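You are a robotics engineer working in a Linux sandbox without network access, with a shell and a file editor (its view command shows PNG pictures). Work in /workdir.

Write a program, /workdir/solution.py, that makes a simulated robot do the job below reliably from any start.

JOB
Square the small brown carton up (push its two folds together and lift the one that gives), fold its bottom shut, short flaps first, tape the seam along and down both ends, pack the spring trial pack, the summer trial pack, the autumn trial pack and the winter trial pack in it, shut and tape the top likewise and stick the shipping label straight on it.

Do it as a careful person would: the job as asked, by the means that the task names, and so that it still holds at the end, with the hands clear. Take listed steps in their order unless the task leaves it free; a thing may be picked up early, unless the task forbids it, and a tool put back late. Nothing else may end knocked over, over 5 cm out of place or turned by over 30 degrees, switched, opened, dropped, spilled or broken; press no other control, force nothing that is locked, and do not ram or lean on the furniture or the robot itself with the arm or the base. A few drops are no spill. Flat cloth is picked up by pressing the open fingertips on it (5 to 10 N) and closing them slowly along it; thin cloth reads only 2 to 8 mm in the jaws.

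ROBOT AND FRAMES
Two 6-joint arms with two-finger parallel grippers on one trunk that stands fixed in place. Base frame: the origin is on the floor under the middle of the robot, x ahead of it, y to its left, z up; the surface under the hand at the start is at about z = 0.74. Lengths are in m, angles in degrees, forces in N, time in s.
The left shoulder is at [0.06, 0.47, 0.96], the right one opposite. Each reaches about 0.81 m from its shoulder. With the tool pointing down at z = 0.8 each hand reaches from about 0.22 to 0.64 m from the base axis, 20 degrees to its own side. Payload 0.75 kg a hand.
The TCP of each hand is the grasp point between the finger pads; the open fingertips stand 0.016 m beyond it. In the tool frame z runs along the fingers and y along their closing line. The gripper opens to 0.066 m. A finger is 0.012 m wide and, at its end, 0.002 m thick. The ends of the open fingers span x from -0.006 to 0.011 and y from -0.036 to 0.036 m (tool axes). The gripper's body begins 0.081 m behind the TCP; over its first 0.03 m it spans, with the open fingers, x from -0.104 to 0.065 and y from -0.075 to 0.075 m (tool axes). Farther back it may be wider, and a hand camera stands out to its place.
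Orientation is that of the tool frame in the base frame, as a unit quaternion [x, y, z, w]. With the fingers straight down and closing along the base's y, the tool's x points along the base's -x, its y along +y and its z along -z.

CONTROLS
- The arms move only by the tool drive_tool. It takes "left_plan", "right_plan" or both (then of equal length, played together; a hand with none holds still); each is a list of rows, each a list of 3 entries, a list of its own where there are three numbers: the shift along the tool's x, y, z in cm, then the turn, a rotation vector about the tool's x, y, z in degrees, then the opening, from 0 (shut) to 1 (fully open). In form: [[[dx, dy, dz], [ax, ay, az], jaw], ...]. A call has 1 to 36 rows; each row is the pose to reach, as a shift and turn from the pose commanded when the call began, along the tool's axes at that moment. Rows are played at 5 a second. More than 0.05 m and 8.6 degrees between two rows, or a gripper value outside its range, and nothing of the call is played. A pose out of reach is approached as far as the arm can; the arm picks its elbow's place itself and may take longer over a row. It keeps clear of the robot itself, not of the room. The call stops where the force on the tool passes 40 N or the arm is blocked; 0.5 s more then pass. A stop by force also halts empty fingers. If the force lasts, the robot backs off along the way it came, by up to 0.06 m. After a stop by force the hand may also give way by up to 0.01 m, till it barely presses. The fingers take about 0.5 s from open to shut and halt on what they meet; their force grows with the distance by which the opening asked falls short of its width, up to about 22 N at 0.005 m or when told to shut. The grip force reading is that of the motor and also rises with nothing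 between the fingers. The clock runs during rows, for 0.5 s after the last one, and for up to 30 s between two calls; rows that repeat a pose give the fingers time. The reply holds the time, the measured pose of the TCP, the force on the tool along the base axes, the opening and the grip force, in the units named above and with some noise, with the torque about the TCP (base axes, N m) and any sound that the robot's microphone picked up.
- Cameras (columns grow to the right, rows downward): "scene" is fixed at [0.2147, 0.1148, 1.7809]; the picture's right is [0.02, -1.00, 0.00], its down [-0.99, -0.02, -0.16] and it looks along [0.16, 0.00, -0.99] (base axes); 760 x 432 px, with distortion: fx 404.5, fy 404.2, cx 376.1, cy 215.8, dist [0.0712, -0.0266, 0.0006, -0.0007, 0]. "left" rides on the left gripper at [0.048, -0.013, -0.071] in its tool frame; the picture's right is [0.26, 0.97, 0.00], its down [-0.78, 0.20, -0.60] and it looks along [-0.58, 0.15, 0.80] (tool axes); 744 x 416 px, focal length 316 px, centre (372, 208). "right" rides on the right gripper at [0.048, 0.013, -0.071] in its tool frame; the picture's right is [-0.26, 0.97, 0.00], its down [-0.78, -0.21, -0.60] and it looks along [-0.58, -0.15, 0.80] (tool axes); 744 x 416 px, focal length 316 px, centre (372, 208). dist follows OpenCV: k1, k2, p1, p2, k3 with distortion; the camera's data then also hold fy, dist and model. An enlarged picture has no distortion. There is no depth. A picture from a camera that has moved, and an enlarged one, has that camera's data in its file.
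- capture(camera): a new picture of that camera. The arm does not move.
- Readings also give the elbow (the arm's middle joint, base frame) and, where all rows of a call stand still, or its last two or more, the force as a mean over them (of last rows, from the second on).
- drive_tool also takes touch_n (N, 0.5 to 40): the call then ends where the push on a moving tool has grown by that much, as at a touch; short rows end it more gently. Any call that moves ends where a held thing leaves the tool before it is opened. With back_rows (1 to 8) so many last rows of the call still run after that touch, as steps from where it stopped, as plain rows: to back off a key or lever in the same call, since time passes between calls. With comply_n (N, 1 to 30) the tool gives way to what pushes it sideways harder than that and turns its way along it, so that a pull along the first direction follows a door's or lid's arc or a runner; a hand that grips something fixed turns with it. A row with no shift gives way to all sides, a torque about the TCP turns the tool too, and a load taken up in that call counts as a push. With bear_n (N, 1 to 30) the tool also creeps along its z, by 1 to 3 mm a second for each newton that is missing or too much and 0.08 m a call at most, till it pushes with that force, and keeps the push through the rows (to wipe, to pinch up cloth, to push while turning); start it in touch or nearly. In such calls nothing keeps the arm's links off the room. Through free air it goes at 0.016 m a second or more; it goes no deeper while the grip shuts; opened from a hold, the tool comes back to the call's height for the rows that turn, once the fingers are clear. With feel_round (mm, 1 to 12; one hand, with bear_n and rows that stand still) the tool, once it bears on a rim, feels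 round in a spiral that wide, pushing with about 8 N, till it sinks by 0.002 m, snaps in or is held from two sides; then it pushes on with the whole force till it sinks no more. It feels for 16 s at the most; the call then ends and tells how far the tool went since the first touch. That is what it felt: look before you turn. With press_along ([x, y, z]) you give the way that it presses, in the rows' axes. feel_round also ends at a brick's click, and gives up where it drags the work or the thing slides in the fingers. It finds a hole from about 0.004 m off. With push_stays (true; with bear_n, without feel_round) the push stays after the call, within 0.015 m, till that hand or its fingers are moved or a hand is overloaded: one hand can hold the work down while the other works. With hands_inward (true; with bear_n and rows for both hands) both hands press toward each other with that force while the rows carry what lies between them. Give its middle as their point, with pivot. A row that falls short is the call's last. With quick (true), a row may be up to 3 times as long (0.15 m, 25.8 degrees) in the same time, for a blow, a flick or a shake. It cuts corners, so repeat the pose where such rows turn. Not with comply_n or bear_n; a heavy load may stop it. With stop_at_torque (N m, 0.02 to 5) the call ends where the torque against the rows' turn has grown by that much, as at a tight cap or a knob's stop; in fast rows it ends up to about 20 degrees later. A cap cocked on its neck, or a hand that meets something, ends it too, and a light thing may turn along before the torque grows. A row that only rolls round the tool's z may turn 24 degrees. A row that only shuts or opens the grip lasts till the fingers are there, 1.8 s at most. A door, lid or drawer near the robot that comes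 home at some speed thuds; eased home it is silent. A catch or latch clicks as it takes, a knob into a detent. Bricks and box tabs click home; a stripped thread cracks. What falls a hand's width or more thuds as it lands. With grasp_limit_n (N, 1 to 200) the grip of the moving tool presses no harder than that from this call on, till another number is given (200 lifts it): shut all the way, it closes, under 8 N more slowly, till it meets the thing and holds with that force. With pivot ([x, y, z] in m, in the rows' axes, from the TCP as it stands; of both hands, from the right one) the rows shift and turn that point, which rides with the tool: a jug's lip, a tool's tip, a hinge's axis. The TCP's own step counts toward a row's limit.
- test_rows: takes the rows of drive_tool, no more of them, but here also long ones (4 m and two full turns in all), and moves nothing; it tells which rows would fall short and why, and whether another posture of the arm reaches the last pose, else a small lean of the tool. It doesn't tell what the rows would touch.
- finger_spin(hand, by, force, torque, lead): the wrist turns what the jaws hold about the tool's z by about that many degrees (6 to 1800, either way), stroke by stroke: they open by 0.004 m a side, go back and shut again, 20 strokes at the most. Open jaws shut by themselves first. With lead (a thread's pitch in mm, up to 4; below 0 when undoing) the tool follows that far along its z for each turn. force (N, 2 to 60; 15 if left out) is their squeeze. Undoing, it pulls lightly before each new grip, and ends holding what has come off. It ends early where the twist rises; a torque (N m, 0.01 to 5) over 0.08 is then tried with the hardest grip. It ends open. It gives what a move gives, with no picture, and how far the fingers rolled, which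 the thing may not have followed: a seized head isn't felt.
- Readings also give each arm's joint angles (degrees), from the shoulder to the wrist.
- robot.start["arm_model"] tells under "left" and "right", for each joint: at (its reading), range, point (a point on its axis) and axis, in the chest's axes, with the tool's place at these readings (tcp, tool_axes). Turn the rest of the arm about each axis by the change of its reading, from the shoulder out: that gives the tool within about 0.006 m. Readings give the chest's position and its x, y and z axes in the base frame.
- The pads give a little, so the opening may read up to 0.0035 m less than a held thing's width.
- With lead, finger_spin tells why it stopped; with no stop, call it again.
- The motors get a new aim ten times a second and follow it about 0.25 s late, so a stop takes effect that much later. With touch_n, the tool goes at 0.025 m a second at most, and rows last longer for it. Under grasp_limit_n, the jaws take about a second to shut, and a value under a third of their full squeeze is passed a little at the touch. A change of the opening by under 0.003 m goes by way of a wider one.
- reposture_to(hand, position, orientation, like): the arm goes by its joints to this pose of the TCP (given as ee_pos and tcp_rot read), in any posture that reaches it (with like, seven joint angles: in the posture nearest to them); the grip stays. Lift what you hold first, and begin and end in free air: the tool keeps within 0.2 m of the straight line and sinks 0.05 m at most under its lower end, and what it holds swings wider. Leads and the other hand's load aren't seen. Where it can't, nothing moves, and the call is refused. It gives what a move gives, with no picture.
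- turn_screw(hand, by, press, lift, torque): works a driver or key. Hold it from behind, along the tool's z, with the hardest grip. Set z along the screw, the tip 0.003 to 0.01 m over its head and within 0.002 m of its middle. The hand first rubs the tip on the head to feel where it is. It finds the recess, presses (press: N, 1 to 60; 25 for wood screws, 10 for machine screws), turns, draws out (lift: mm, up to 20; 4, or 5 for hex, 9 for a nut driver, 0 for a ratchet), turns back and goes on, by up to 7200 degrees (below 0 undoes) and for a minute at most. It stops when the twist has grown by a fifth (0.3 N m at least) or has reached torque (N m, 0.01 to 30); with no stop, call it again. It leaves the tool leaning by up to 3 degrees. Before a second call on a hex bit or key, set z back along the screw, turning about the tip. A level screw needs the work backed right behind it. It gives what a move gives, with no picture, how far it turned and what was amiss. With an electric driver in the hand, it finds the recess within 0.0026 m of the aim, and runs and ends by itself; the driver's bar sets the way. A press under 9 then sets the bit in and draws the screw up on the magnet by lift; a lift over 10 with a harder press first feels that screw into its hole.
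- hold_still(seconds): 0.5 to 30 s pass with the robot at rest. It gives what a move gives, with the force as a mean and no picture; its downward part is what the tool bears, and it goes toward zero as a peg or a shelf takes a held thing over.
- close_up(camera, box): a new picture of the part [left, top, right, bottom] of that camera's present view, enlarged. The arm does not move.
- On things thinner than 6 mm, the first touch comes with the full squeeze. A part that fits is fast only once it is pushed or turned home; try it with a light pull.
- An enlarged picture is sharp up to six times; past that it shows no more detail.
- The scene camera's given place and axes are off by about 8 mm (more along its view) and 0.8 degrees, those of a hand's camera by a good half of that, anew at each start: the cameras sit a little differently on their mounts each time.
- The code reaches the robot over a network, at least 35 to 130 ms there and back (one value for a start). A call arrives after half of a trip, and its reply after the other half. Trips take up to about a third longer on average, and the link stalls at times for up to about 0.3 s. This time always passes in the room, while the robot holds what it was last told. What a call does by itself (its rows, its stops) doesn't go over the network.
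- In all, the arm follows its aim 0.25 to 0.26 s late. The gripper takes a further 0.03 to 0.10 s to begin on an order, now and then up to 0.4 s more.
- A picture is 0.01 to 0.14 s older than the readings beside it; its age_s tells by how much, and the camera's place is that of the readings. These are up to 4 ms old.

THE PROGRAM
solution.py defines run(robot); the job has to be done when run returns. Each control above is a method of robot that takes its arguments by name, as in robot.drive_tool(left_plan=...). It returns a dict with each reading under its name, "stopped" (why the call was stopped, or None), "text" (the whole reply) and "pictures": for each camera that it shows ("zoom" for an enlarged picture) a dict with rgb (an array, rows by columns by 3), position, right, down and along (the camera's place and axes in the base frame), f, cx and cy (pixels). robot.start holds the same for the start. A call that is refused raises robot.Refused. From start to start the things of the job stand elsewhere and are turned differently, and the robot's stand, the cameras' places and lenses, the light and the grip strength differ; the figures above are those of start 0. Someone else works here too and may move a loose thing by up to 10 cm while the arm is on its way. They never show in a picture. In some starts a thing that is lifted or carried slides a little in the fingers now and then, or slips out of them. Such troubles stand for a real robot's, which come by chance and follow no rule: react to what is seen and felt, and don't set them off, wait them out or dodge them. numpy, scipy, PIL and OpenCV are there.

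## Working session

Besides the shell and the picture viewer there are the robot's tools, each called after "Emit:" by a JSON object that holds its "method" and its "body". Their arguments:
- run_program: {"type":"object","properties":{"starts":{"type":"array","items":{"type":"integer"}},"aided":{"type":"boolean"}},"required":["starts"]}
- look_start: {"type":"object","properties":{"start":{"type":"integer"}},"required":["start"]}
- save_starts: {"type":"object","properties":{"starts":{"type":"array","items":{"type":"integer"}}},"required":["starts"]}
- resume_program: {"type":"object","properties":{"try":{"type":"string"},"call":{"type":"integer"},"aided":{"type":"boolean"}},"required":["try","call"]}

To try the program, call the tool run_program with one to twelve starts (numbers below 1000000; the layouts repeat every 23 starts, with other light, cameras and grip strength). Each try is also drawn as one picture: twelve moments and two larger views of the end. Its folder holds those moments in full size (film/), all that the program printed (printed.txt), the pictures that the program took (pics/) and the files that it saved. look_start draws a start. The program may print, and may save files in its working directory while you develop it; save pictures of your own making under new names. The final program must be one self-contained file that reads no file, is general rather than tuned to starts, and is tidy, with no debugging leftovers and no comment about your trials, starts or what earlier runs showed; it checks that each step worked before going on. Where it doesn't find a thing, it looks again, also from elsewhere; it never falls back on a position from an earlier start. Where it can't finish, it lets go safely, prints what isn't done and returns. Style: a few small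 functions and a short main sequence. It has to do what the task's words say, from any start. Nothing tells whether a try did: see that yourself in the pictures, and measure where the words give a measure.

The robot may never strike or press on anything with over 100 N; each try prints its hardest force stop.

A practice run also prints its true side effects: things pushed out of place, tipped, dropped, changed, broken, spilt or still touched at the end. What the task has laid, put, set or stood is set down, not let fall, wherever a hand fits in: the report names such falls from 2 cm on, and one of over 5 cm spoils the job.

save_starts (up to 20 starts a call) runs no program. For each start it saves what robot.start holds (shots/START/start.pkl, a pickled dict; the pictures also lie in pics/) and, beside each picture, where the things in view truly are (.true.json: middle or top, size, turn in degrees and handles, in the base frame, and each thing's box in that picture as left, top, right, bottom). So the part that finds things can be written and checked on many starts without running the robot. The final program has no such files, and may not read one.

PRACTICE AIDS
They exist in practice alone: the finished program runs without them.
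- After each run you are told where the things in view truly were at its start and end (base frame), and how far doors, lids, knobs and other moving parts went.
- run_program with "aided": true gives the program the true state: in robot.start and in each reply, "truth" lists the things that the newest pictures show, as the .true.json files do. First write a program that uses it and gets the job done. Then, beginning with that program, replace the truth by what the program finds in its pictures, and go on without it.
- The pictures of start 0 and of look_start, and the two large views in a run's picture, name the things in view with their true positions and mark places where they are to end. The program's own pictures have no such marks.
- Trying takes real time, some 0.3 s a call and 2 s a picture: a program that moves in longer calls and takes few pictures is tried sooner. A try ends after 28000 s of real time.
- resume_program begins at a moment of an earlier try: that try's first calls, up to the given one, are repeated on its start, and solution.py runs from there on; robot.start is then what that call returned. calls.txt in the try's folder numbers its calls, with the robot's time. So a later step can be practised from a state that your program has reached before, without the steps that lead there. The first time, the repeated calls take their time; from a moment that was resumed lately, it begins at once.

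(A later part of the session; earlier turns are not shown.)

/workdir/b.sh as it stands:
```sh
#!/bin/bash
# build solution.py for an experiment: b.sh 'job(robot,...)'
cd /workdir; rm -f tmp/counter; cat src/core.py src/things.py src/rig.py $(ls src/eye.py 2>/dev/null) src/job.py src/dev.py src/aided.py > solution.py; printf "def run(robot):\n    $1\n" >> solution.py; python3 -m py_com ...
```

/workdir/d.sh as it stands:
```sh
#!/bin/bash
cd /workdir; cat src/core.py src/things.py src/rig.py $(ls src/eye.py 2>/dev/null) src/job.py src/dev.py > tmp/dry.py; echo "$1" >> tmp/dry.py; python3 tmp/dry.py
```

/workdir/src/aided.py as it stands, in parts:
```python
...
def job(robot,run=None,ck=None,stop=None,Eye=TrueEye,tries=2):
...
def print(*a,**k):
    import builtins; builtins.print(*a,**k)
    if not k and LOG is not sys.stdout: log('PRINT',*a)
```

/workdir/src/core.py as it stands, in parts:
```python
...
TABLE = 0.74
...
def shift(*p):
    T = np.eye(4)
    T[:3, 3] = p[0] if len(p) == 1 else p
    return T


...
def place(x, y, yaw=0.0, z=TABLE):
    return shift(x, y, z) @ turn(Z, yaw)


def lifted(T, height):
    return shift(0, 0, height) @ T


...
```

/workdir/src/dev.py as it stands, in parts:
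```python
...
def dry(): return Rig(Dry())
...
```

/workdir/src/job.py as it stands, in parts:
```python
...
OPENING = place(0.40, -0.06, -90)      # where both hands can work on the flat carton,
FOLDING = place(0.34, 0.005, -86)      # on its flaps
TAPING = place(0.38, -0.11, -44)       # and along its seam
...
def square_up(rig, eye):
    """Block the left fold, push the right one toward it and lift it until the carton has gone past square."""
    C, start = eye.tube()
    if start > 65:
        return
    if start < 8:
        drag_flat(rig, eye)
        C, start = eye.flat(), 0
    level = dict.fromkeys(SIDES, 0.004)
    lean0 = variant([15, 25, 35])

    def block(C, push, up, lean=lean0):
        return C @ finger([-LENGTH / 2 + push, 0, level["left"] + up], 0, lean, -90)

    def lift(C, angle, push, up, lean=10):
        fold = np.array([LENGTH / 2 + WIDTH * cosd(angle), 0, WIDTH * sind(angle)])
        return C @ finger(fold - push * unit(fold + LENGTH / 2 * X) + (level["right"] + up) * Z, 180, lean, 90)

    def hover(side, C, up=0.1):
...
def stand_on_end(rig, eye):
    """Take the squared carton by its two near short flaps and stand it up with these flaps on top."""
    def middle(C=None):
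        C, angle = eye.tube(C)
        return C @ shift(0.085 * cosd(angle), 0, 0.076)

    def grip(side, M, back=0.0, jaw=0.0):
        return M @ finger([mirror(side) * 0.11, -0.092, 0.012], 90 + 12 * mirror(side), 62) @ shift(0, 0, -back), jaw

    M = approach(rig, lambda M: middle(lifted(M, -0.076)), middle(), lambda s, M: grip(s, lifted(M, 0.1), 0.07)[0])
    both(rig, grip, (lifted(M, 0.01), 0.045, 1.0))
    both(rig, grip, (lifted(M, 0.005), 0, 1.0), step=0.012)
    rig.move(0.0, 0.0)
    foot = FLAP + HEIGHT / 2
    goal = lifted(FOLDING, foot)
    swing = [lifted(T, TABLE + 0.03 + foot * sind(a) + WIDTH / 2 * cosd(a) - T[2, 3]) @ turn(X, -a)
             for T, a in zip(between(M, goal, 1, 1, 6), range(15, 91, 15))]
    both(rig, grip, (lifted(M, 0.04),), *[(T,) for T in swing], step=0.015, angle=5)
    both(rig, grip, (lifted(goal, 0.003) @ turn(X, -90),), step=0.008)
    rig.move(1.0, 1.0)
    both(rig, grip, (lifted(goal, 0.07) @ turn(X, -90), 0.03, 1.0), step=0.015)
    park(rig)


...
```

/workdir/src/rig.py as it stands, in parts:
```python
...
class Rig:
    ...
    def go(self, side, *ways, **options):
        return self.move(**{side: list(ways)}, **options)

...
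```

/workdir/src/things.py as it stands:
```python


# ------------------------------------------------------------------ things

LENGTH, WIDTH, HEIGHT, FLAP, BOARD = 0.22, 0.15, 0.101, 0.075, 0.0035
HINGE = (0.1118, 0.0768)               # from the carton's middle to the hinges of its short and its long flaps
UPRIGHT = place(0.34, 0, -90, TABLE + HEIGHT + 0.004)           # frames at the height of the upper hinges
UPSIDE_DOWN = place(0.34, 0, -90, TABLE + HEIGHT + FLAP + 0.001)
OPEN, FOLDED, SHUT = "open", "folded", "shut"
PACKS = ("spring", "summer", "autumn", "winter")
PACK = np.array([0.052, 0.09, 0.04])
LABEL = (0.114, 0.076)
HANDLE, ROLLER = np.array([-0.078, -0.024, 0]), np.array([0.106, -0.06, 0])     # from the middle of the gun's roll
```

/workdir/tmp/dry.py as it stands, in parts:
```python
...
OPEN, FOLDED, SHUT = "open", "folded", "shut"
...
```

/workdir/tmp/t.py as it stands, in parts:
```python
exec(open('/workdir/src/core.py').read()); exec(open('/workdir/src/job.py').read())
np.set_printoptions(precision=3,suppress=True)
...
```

```bash
cd /workdir && cat src/dev.py src/aided.py
```

```text
# ================= development only
import pickle, time, os, sys, json
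np.set_printoptions(precision=4, suppress=True, linewidth=200)
LOG=open('log.txt','a') if os.path.basename(os.path.dirname(os.getcwd()))=='runs' else sys.stdout
def log(*a):
    print(*a,file=LOG); LOG.flush()
class Spy:
    def __init__(s,robot):
        s.g=None; s.r=robot; s.start=robot.start; s.Refused=robot.Refused; s.n=0; s.truth={}; s.note(robot.start); s.hist=[]
    def note(s,r):
        if 'truth' in r:
            s.now={t['name'].replace('small brown carton','C').strip():t for t in r['truth']}
            s.truth.update(s.now)
    def __getattr__(s,name):
        f=getattr(s.r,name)
        def call(**kw):
            if s.g is not None and s.n: snap(s.g,str(s.n))
            r=f(**kw); s.n+=1; s.note(r)
            s.hist.append((s.n,name,kw,{k:v for k,v in r.items() if k!='pictures'}))
            lines=[l for l in r['text'].split('\n') if not l.strip().startswith(('clock','left_','right_','chest','left j','right j','stops so far')) and l.strip() and 'times; it has' not in l]
            if (r.get('stopped') and 'as much as was asked' not in r['stopped']) or (not r.get('stopped') and lines and name not in('capture','close_up')): log('  #%d %s:'%(s.n,name),str(r.get('stopped') or '')[:90],'|',' / '.join(l[:200] for l in lines if l not in str(r.get('stopped')) and str(r.get('stopped')) not in l))
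            return r
        return call
Rig.warn=lambda s,side,worst,B,q: log('  LIMIT',side,round(worst,1),B[:3,3],q.round(0))
def show(g,h,tag=''):
    P=g.pose(h); A=g.aim[h]
    log(tag,h[0],'#%d t%.0f'%(g.robot.n,g.last['clock']),'p',P[:3,3],'e',((P-A)[:3,3]*1000).round(0),rotvec(P@inv(A)).round(1),'F',g.force(h),'M',g.last[h+'_moment'],'w',g.width(h),'q',g.angles(h).round(0))
def st(g,tag='',cap=False):
    if cap: g.look('scene')
    t=g.robot.now
    s=' '.join(''.join(w[0] for w in k.split()[1:])+'=%.0f'%v['now'] for k,v in sorted(t.items()) if 'now' in v and abs(v['now'])>=2 and k not in('C back wall','C right wall'))
    c=t.get('C')
    log(tag,'#%d'%g.robot.n,s,'|',(c['centre'],c['yaw'],c['tilt']) if c else None,'| F',g.force('left'),g.force('right'))
def project(pic,P):
    d=np.array(P,float)-pic['position']
    x=d@pic['right']/(d@pic['along']); y=d@pic['down']/(d@pic['along'])
    if 'dist' in pic:
        k1,k2,p1,p2,k3=pic['dist']; r2=x*x+y*y; s=1+k1*r2+k2*r2*r2+k3*r2**3
        x,y=x*s+2*p1*x*y+p2*(r2+2*x*x),y*s+p1*(r2+2*y*y)+2*p2*x*y
    return np.stack([pic['cx']+pic['f']*x,pic['cy']+pic.get('fy',pic['f'])*y],-1)
def peek(g,P,half=130,cam='scene'):
    pic=g.scene0 if cam=='scene' else g.look(cam)
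    u,v=project(pic,P); H,W=pic['rgb'].shape[:2]
    hw=half*(pic['f']/450 if cam=='scene' else 1); hh=hw*H/W
    u=np.clip(u,hw,W-hw); v=np.clip(v,hh,H-hh)
    return g.robot.close_up(camera=cam,box=[int(u-hw),int(v-hh),int(u+hw),int(v+hh)])
def snap(g,name,**extra):
    os.makedirs('ck',exist_ok=True)
    d={k:v for k,v in g.__dict__.items() if k not in('robot','scene0')}
    d['last']={k:v for k,v in d['last'].items() if k!='pictures'}
    pickle.dump((d,extra,g.robot.n,g.robot.truth,{k:(v if k!='rgb' else np.zeros(v.shape[:2]+(0,))) for k,v in g.scene0.items()}),open('ck/%s.pkl'%name,'wb'))
def checkpoint(g,name,**extra):
    snap(g,name,**extra); log('CK',name,'call',g.robot.n,'t',g.last['clock'])
def begin(robot,run=None,name=None):
    spy=Spy(robot)
    if run is None:
        g=Rig(spy); g.scene0=robot.start.get('pictures',{}).get('scene') or g.look('scene'); spy.g=g; return g,{}
    import glob
    d,extra,n,truth,scene0=pickle.load(open(glob.glob('/workdir/runs/%s*/ck/%s.pkl'%(run if isinstance(run,str) else '%03d_'%run,name))[0],'rb')); g=Rig.__new__(Rig); g.__dict__.update(d); g.robot=spy; spy.n=n; spy.truth={**truth,**spy.truth}
    g.scene0=scene0; spy.g=g; log('resumed at',n,'clock',g.last['clock'],robot.start.get('clock'))
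    return g,extra
def CF(g):
    t=g.robot.truth
    if 'C' in g.robot.now or 'C inside' not in g.robot.now:
        c=t['C']; return shift(c['centre'][0],c['centre'][1],0.74)@turn(Z,c['yaw'])
    c=t['C inside']; return shift(c['top'][0],c['top'][1],0.74)@turn(Z,c['yaw'])@shift(0,0.045,0)
def touch(g,h,d=(0,0,-0.05),n=6):
    return not g.go(h,shift(d)@g.aim[h],step=0.004,touch_n=n)
def watch(side,P,frm,d=0.25):
    """pose from which the hand's camera looks at P from the direction frm"""
    s=mirror(side); al=unit([-0.58,-0.15*s,0.80]); dn=unit([-0.78,-0.21*s,-0.60])
    cam=tool([0.048,0.013*s,-0.071],al,y=dn); frm=unit(frm)
    return tool(np.array(P)+d*frm,-frm,y=Z)@inv(cam)
def wall(g):
    t=g.robot.now
    for k in('C left wall','C right wall'):
        if k in t: return t[k]['now']
    return 180-t['C back wall']['now']

def variant(options):
    import fcntl
    with open('/workdir/tmp/counter','a+') as f:
        fcntl.flock(f,fcntl.LOCK_EX); f.seek(0); n=len(f.read()); f.write('x')
    v=options[n%len(options)]; log('VARIANT',v,time.strftime('%H:%M:%S')); return v
ROLLER=np.array([0.106,-0.060,0])
def gun_at(p,travel,phi):
    travel=unit(travel); down=-Z
    G=np.eye(4); G[:3,0]=cosd(phi)*down+sind(phi)*travel; G[:3,1]=sind(phi)*down-cosd(phi)*travel; G[:3,2]=np.cross(travel,down)
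    G[:3,3]=np.array(p)-G[:3,:3]@ROLLER; return G
NAMES=('spring','summer','autumn','winter')
def TP(g,name):
    t=g.robot.truth[name]; return place(t['centre'][0],t['centre'][1],t['yaw'])
def clear_packs(g):
    for n in NAMES:
        g.look('scene') if n=='spring' else None
        P=TP(g,n+' trial pack'); o=outline(P,PACK,2)
        if o[:,1].min()<0.18 and o[:,0].min()<0.55:
            grip=take_pack(g,P); show(g,'left',n)
            if grip is None: log('MISSED',n); g.go('left',1.0); g.go('left',lifted(g.aim['left'],0.1)); continue
            S=free_spot([(TP(g,m+' trial pack'),PACK) for m in NAMES if m!=n]+[(TP(g,'label feeder'),[0.12,0.20])],grip)
            set_pack(g,S@grip); g.look('scene'); g.robot.truth[n+' trial pack']={'centre':S[:3,3],'yaw':heading(S[:3,0])}; log(n,'to',S[:2,3],heading(S[:3,0]),g.robot.now.get(n+' trial pack',{}).get('centre'))
def dump(g,*keys):
    for k,v in sorted(g.robot.now.items()):
        if k.startswith(keys or 'C'): log('   ',k,{a:b for a,b in v.items() if a not in('name','box','moves','shut_open','handles','size')})
def stroke(g,side,ways,q=None):
    A=g.aim[side]; q=g.angles(side); w=99
    for B in ways:
        m,q=follow(side,between(A,B,0.02,5),q); w=min(w,m); A=B
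    return w,q
def BF(g):
    t=g.robot.now
    if 'C' in t:
        c=t['C']; up=c['centre'][2]>0.83
        return place(c['centre'][0],c['centre'][1],c['yaw'],0.917 if up else 0.845)@shift(0,0.0768 if up else -0.0768,0)
    t=t.get('C inside') or g.robot.truth['C inside']
    return place(t['top'][0],t['top'][1],t['yaw'],0.917 if t['top'][2]>0.88 else 0.845)
class Dry:
    """kinematic stand-in for the robot"""
    Refused=Exception; n=0
    def __init__(s,aim=None,q=None):
        s.aim=aim or {h:finger(PARK[h],0,10) for h in SIDES}; s.q=q or {h:joints(h,s.aim[h],np.array([0,0,90,0,60,0.])) for h in SIDES}
        s.w={h:0.066 for h in SIDES}; s.t=0; s.verbose=False; s.start=s.reply()
    def reply(s):
        r={'clock':s.t,'text':'','stopped':None,'pictures':{'scene':{'rgb':np.zeros((432,760,3)),'position':np.array([.2,0,1.8]),'right':-Y,'down':-X,'along':-Z,'f':400,'cx':380,'cy':216}}}
        for h in SIDES:
            r.update({h+'_ee_pos':s.aim[h][:3,3].tolist(),h+'_tcp_rot':Rotation.from_matrix(s.aim[h][:3,:3]).as_quat().tolist(),h+'_joint angles':np.insert(s.q[h],2,0).tolist(),h+'_gripper_width':s.w[h],h+'_ft_force':[0,0,0],h+'_moment':[0,0,0]})
        return r
    def drive_tool(s,**kw):
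        out=''
        for h in SIDES:
            rows=kw.get(h+'_plan')
            if not rows: continue
            n=len(rows)
            A=s.aim[h]; worst=99; fast=0; low=99
            for d,a,j in rows:
                T=A@twist([*(np.array(d)/100),*a]); q=joints(h,T,s.q[h]); worst=min(worst,margin(q))
                if q is not None: fast=max(fast,np.abs(q-s.q[h]).max()); s.q[h]=q; low=min(low,q[2])
            s.aim[h]=T; s.w[h]=j*JAW
            out+=' %s m%.0f f%.0f e%.0f %s'%(h[0],worst,fast,low,s.q[h].round(0).astype(int))
        s.t+=n/5+0.5; print('  dry t%.0f'%s.t,out); return s.reply()
    def reposture_to(s,hand,position,orientation,like):
        T=shift(position); T[:3,:3]=Rotation.from_quat(orientation).as_matrix(); s.aim[hand]=T; s.q[hand]=joints(hand,T,np.delete(like,2)); print('  repose',hand,s.q[hand].round(0)); return s.reply()
    def capture(s,**k): return s.reply()
    close_up=hold_still=capture
def dry(): return Rig(Dry())
def GF(g):
    t=g.robot.truth['red tape gun']; return place(t['centre'][0],t['centre'][1],t['yaw'],0.769)@shift(0.036,0.008,0)
def hold(beta): return tool([-0.078,-0.024,0],[sind(beta),0,-cosd(beta)],x=X)
def gunlog(g):
    t=g.robot.now.get('red tape gun'); return t and (t['centre'],t['yaw'],t['tilt'],t['handles'])
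def gun_true(g):
    t=g.robot.truth['red tape gun']; c=np.array(t['centre']); d=np.array(t['handles'][0])-c
    y=(g.pose('right')@inv(hold(45)))[:3,1]
    A=tool(c,d,y=y); R=tool([-0.036,-0.008,0],[-0.0943,-0.0167,0],y=Y)
    return A@inv(R)
def roller(g,B):
    G=inv(B)@gun_true(g); return 'roller',apply(G,ROLLER),'phi %.0f side %.0f'%(heading([-G[2,0],-G[0,0]]),np.degrees(np.arcsin(G[2,2])))
class TrueEye:
    """aided stand-in for the eye: takes the same pictures, answers from the truth"""
    def __init__(s,g): s.g=g; s.n=0; s.last=None; os.makedirs('data',exist_ok=True)
    def keep(s,tag,pic,**k):
        g=s.g; p=dict(pic); p['rgb']=cv2.imencode('.png',pic['rgb'])[1]
        pickle.dump(dict(tag=tag,pic=p,now=g.robot.now,truth=dict(g.robot.truth),last={a:b for a,b in g.last.items() if a not in('pictures','truth')},aim=g.aim,**k),open('data/%04d_%s.pkl'%(g.robot.n,tag),'wb'))
    def zoom(s,tag,P,half=135,**k): s.keep(tag,peek(s.g,P,half)['pictures']['zoom'],**k)
    def scene(s,tag):
        if s.last!=s.g.robot.n: s.keep(tag,s.g.look('scene')); s.last=s.g.robot.n
    def pack(s,name):
        s.scene('scene'); t=s.g.robot.truth[name+' trial pack']
        if t['tilt']>20: log('TILTED',t)
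        return TP(s.g,name+' trial pack'),PACK
    def pack_by_hand(s,name,P,size):
        s.keep('handpack',s.g.look('left'),name=name,guess=P)
        if name+' trial pack' not in s.g.robot.now: s.scene('scene')
        Q=TP(s.g,name+' trial pack'); return Q
    def packed(s,name):
        B=s.box(UPRIGHT,OPEN)[0]; p=apply(inv(B),s.g.robot.truth[name+' trial pack']['centre'])
        if abs(p[0])<0.11 and abs(p[1])<0.07: log(name,'in at',p.round(3),s.g.robot.truth[name+' trial pack']['tilt']); return True
    def flat(s,C=None): return s.tube(C)[0]
    def tube(s,C=None):
        if C is None: s.scene('scene')
        s.zoom('tube',apply(CF(s.g),[0.05,0,0.04]),165); C=CF(s.g); a=wall(s.g); log('  tube',C[:2,3].round(3),round(heading(C[:3,0])),round(a)); return C,a
    def flaps(s):
        t=s.g.robot.now; up=BF(s.g)[2,3]>0.88; w='bottom' if up else 'top'
        names=dict(left='left',right='right',near='front' if up else 'back',far='back' if up else 'front')
        return {k:s.g.robot.truth.get('C %s %s flap'%(n,w),{}).get('now',0) for k,n in names.items()}
    def box(s,B,state):
        if s.last==('box',s.g.robot.n): return BF(s.g),s.flaps()
        c=s.g.robot.truth.get('C') or s.g.robot.truth['C inside']
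        s.zoom('box',(BF(s.g)[:3,3] if c.get('tilt',0)>45 else B[:3,3]),state=state,guess=B); s.last=('box',s.g.robot.n)
        B2=BF(s.g); f=s.flaps(); c=s.g.robot.now.get('C',{}); log('  box #%d'%s.g.robot.n,state,B2[:3,3].round(3),round(heading(B2[:3,0])),{k[0]:round(v) for k,v in f.items()},'wall',round(wall(s.g)),'tilt',c.get('tilt'))
        if abs(B2[2,3]-B[2,3])>0.01 or abs(c.get('tilt',90)-90)>8 or wall(s.g)<65: raise Failed('the carton does not stand as it should')
        return B2,f
    def gun(s):
        s.scene('scene'); s.zoom('gun',GF(s.g)[:3,3],90); log('  gun',gunlog(s.g)); return GF(s.g)
    def gun_by_hand(s,G):
        s.keep('handgun',s.g.look('right'),guess=G); return GF(s.g)
    def roll(s,B):
        s.zoom('roll',apply(B,[0.1,0,0]),110,B=B); s.keep('leftroll',s.g.look('left'),B=B); return apply(inv(B)@gun_true(s.g),ROLLER)[1]
    def taped(s,B):
        B,f=s.box(B,SHUT)
        return min(f['near'],f['far'])>85
    def label(s,L=None):
        s.scene('scene'); t=s.g.robot.truth['shipping label']; s.zoom('label',t['centre'],80); s.last=s.g.robot.n
        t=s.g.robot.truth['shipping label']; return place(t['centre'][0],t['centre'][1],t['yaw']+90,t['centre'][2])
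    def note(s,tag,gun=None):
        g=s.g; t=g.robot.truth
        s.zoom('note',apply(CF(g),[0.03,0,0.06]) if not isinstance(tag,str) else BF(g)[:3,3],135,note=tag); F=[g.force(h).round(0).astype(int) for h in SIDES]
        if not isinstance(tag,str): log('   ',tag,round(wall(g)),CF(g)[:2,3].round(3),round(heading(CF(g)[:3,0])),*F); return
        B=BF(g); x=''
        if gun: x=' '.join(map(str,[*[np.round(v,3) if not isinstance(v,str) else v for v in roller(g,B)[1:]],'read',gun.now().round(3),'off',gun.off.round(3)]))
        elif tag in('pinched','hover','laid','held','alone','rubbed','end') or tag=='out' and 'label' in g.task:
            l=t['shipping label']; x='label %s %s %s'%(apply(inv(B),l['centre']).round(3),round(wrap(l['yaw']+90-heading(B[:3,0]))),l['tilt'])
        log('   ',tag,'#%d'%g.robot.n,B[:2,3].round(3),round(heading(B[:3,0])),[round(v) for v in s.flaps().values()],*F,x)
def job(robot,run=None,ck=None,stop=None,Eye=TrueEye,tries=2):
    g,x=begin(robot,run,ck); eye=Eye(g); todo=steps(); first=x.get('k',0)
    for t in todo:
        if t[1] is pack and 'piles' in x: t[3].update(x['piles'])
    if not run: park(g)
    for k,(what,step,*a) in list(enumerate(todo))[first:stop]:
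        g.task=what; checkpoint(g,'s%d'%k,k=k,piles=todo[10][3]); log('==',k,what)
        try: persist(g,eye,step,*a,tries=tries)
        except Failed as e: log('GAVE UP',what,e); return
    checkpoint(g,'s%d'%(k+1),k=k+1,piles=todo[10][3]); log('FINISHED',g.last['clock'])
def print(*a,**k):
    import builtins; builtins.print(*a,**k)
    if not k and LOG is not sys.stdout: log('PRINT',*a)
```

```bash
cd /workdir && sed -n '/^def bring/,/^def turn_over/p' src/job.py | sed -n 14,26p; cat > tmp/dryjob.py <<'EOF'
class FakeEye:
    def __init__(s): s.C=OPENING; s.B=None; s.k=0
    def flat(s,C=None): return s.C
    def tube(s,C=None): return s.C, s.a
    def box(s,B,state): return B,dict(left=90,right=90,near=90,far=90 if state!=OPEN else s.far)
    def note(s,*a): pass
    def label(s,L=None): return s.L
    def packed(s,n): s.k+=1; return s.k%2==0
variant=lambda o:o[1]
e=FakeEye(); e.far=0
import io,contextlib
def T(name,f,*a):
    g=dry(); print('==',name)
    try: f(g,e,*a)
    except Failed as x: print('FAILED',x)
def feel(rig,side,way,force=6):
    rig.go(side,shift(np.array(way)*0.5)@rig.aim[side]); return True
e.a=0; T('square',square_up)
e.a=80; T('stand',stand_on_end)
e.box=lambda B,state:(lifted(FOLDING,B[2,3]-TABLE),dict(left=90,right=90,near=90,far=90 if state!=OPEN else e.far))
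T('turn',turn_over)
e.box=lambda B,state:(lifted(TAPING,B[2,3]-TABLE),dict(left=90,right=90,near=90,far=90 if state!=OPEN else e.far))
e.L=place(0.6,0.2,0,0.815)
T('label',stick_label)
EOF
./d.sh "$(cat tmp/dryjob.py)" | cut -c1-130
```

```text
        if close(B, goal, reach, angle):
            return B
        B = approach(rig, lambda B: eye.box(B, state)[0], B, lambda s, B: pinch(s, B, -0.04, 0.13))
        both(rig, pinch, (B, -0.025))
        both(rig, pinch, (B, squeeze), step=0.008)
        both(rig, pinch, *[(T, squeeze, up) for T in [B] + between(B, aim, 1, 10)], (aim, squeeze), step=0.012, angle=5)
        both(rig, pinch, (aim, 0), (aim, -0.028), step=0.008)
        both(rig, pinch, (aim, -0.028, 0.13))
        park(rig)
        B = eye.box(aim, state)[0]
        aim = shift(np.clip(goal[:3, 3] - B[:3, 3], -0.02, 0.02) / 2) @ goal
    if not close(B, goal, 2 * reach, 2 * angle):
        raise Failed("the carton has not followed the hands")
== square
  dry t4  l m40 f4 e91 [42 30 91 26 45 26] r m46 f2 e99 [ 15  11 117  13  50   7]
  dry t5  l m31 f3 e92 [42 39 93 32 36 18] r m48 f5 e99 [ 15  22 120  17  36   2]
  dry t6  l m29 f3 e93 [42 41 93 34 34 15]
  dry t6  r m44 f4 e99 [ 15  26 120  18  33   0]
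  dry t8  l m24 f1 e84 [46 46 84 30 36 24] r m42 f1 e99 [ 23  28 116  17  34  10]
  dry t9  l m24 f0 e84 [46 46 84 30 36 24] r m43 f1 e99 [ 24  25 116  15  37  11]
  dry t10  l m24 f0 e84 [46 46 84 30 36 24] r m46 f1 e99 [ 25  22 115  14  40  14]
  dry t11  l m25 f4 e85 [44 45 88 42 33 12] r m48 f1 e99 [ 25  20 113  13  43  16]
  dry t13  l m25 f3 e88 [42 44 92 55 31 -3] r m50 f1 e99 [ 28  18 110  12  48  20]
  dry t14  l m26 f2 e92 [ 41  44  94  66  31 -15] r m52 f2 e99 [ 33  18 103   5  56  31]
  dry t16  l m26 f2 e95 [ 40  44  96  74  32 -23] r m49 f2 e95 [38 21 95  0 63 38]
  dry t17  l m26 f0 e96 [ 40  44  96  75  32 -24] r m40 f4 e82 [45 30 82 -9 77 48]
  dry t20  l m27 f4 e99 [ 29  19 109  39  43   2]
  dry t24  r m12 f4 e39 [ 54  58  39 -12 100  54]
  dry t29  r m16 f6 e44 [30  7 95  9 73 27]
  dry t32  l m44 f4 e99 [ 19 -27 116  -3  82  19] r m44 f3 e96 [ 19 -27 116  -3  82  19]
FAILED the carton has sprung back
== stand
  dry t3  l m45 f7 e99 [ 90  15 110 -72  65 118] r m36 f8 e99 [ 90  -9 142 -76  63 126]
  dry t5  l m40 f4 e99 [ 87  29 112 -82  59 135] r m20 f7 e99 [ 85  13 145 -95  58 155]
  dry t6  l m36 f1 e99 [ 81  34 108 -88  56 137] r m15 f3 e99 [  76   21  142 -106   56  160]
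  dry t7  l m36 f0 e99 [ 81  34 108 -88  56 137] r m15 f0 e99 [  76   21  142 -106   56  160]
  dry t12  l m27 f7 e67 [39 28 67 27 99 41] r m17 f11 e53 [ 40  36  53  26 107  37]
  dry t14  l m28 f1 e68 [39 28 71 27 94 39] r m20 f1 e55 [ 40  36  58  26 102  34]
  dry t14  l m32 f0 e71 [39 28 71 27 94 39] r m24 f0 e58 [ 40  36  58  26 102  34]
  dry t16  l m14 f4 e50 [ 37  30  50  29 112  46] r m1 f8 e26 [ 38  44  26  30 125  46]
  dry t19  l m17 f5 e56 [ 19 -27 116  -3  82  19] r m5 f8 e33 [ 19 -27 116  -3  82  19]
== turn
  dry t2  l m46 f8 e99 [ 28  -3 127  68  46 -14] r m45 f7 e99 [ 26   5 118  64  55 -16]
  dry t4  l m46 f8 e99 [ 32  14 132  93  40 -44] r m51 f6 e99 [ 29  19 122  80  46 -39]
  dry t6  l m47 f1 e99 [ 38  17 126  95  36 -40] r m48 f1 e99 [ 35  22 118  82  43 -35]
  dry t7  l m52 f5 e99 [ 35   6 126  79  39 -24] r m50 f5 e99 [ 38  15 113  72  43 -18]
  dry t12  l m19 f20 e99 [ 35   6 126  79  39 156] r m13 f19 e99 [ 38  15 113  72  43 162]
  dry t14  l m25 f6 e99 [ 35  18 129  98  38 133] r m18 f5 e99 [ 38  25 115  86  41 143]
  dry t16  l m44 f2 e99 [ 28  22 134 101  43 120] r m34 f2 e99 [ 32  28 120  89  44 132]
  dry t18  l m6 f9 e99 [ 24  -8 129  64  51 169] r m6 f6 e99 [ 29   3 115  62  54 169]
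  dry t22  l m10 f4 e99 [ 22 -18 122  30  67  94] r m10 f4 e99 [ 24 -12 116  29  68  94]
  dry t27  l m44 f4 e99 [ 19 -27 116  -3  82  19] r m44 f4 e99 [ 19 -27 116  -3  82  19]
== label
  dry t4  l m45 f4 e99 [ 34  -2 118 -58  66 -53]
  dry t9  l m46 f4 e99 [  50   24  120 -112   50 -126]
  dry t10  l m31 f5 e99 [  47   39  114 -122   53 -114]
  dry t11  l m28 f2 e99 [  42   42  106 -123   49 -118]
  dry t17  l m29 f2 e99 [  58    7  125  -96   53 -142]
  dry t19  l m34 f4 e96 [  66   29   96 -122   25 -138]
  dry t20  l m39 f4 e96 [  66   31   96 -125   26 -134]
  dry t23  l m32 f1 e97 [  67   38  102 -140   35 -116]
  dry t26  r m34 f8 e63 [34 36 63 24 87 76]
  dry t27  r m31 f3 e65 [34 39 69 25 78 72]
  dry t30  r m29 f1 e69 [36 41 73 26 73 71]
  dry t32  l m32 f1 e99 [  69   34  111 -141   40 -112]
  dry t34  l m36 f5 e99 [  71   18  115 -127   32 -128]
  dry t38  l m49 f4 e99 [ 45  -5 115 -65  57 -55]
  dry t42  l m44 f4 e99 [ 19 -27 116  -3  82  19]
  dry t46  r m30 f1 e73 [44 36 73 26 73 80]
  dry t47  r m35 f4 e65 [38 34 65 25 84 79]
  dry t50  r m40 f8 e69 [ 19 -27 116  -3  82  19]
```

```bash
cd /workdir && sed -i 's/both(rig, grip, (lifted(goal, 0.07) @ turn(X, -90), 0.03, 1.0), step=0.015)/both(rig, grip, (lifted(goal, 0.04) @ turn(X, -90), 0.035, 1.0), step=0.015)/' src/job.py && python3 - <<'EOF'
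import re
s=open('/workdir/src/job.py').read()
s=s.replace("    lean0 = variant([15, 25, 35])\n","    lean0 = variant([15, 25, 35])\n")
open('/workdir/src/job.py','w').write(s)
EOF
./d.sh "$(cat tmp/dryjob.py)" | grep -A10 '== stand' | tail -3 | cut -c1-130; ./b.sh 'job(robot,stop=6)'
```

```text
  dry t16  l m19 f4 e56 [ 37  30  56  28 107  43] r m8 f6 e37 [ 38  41  37  28 118  41]
  dry t18  l m21 f6 e62 [ 19 -27 116  -3  82  19] r m12 f8 e45 [ 19 -27 116  -3  82  19]
== turn
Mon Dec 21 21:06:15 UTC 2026
```

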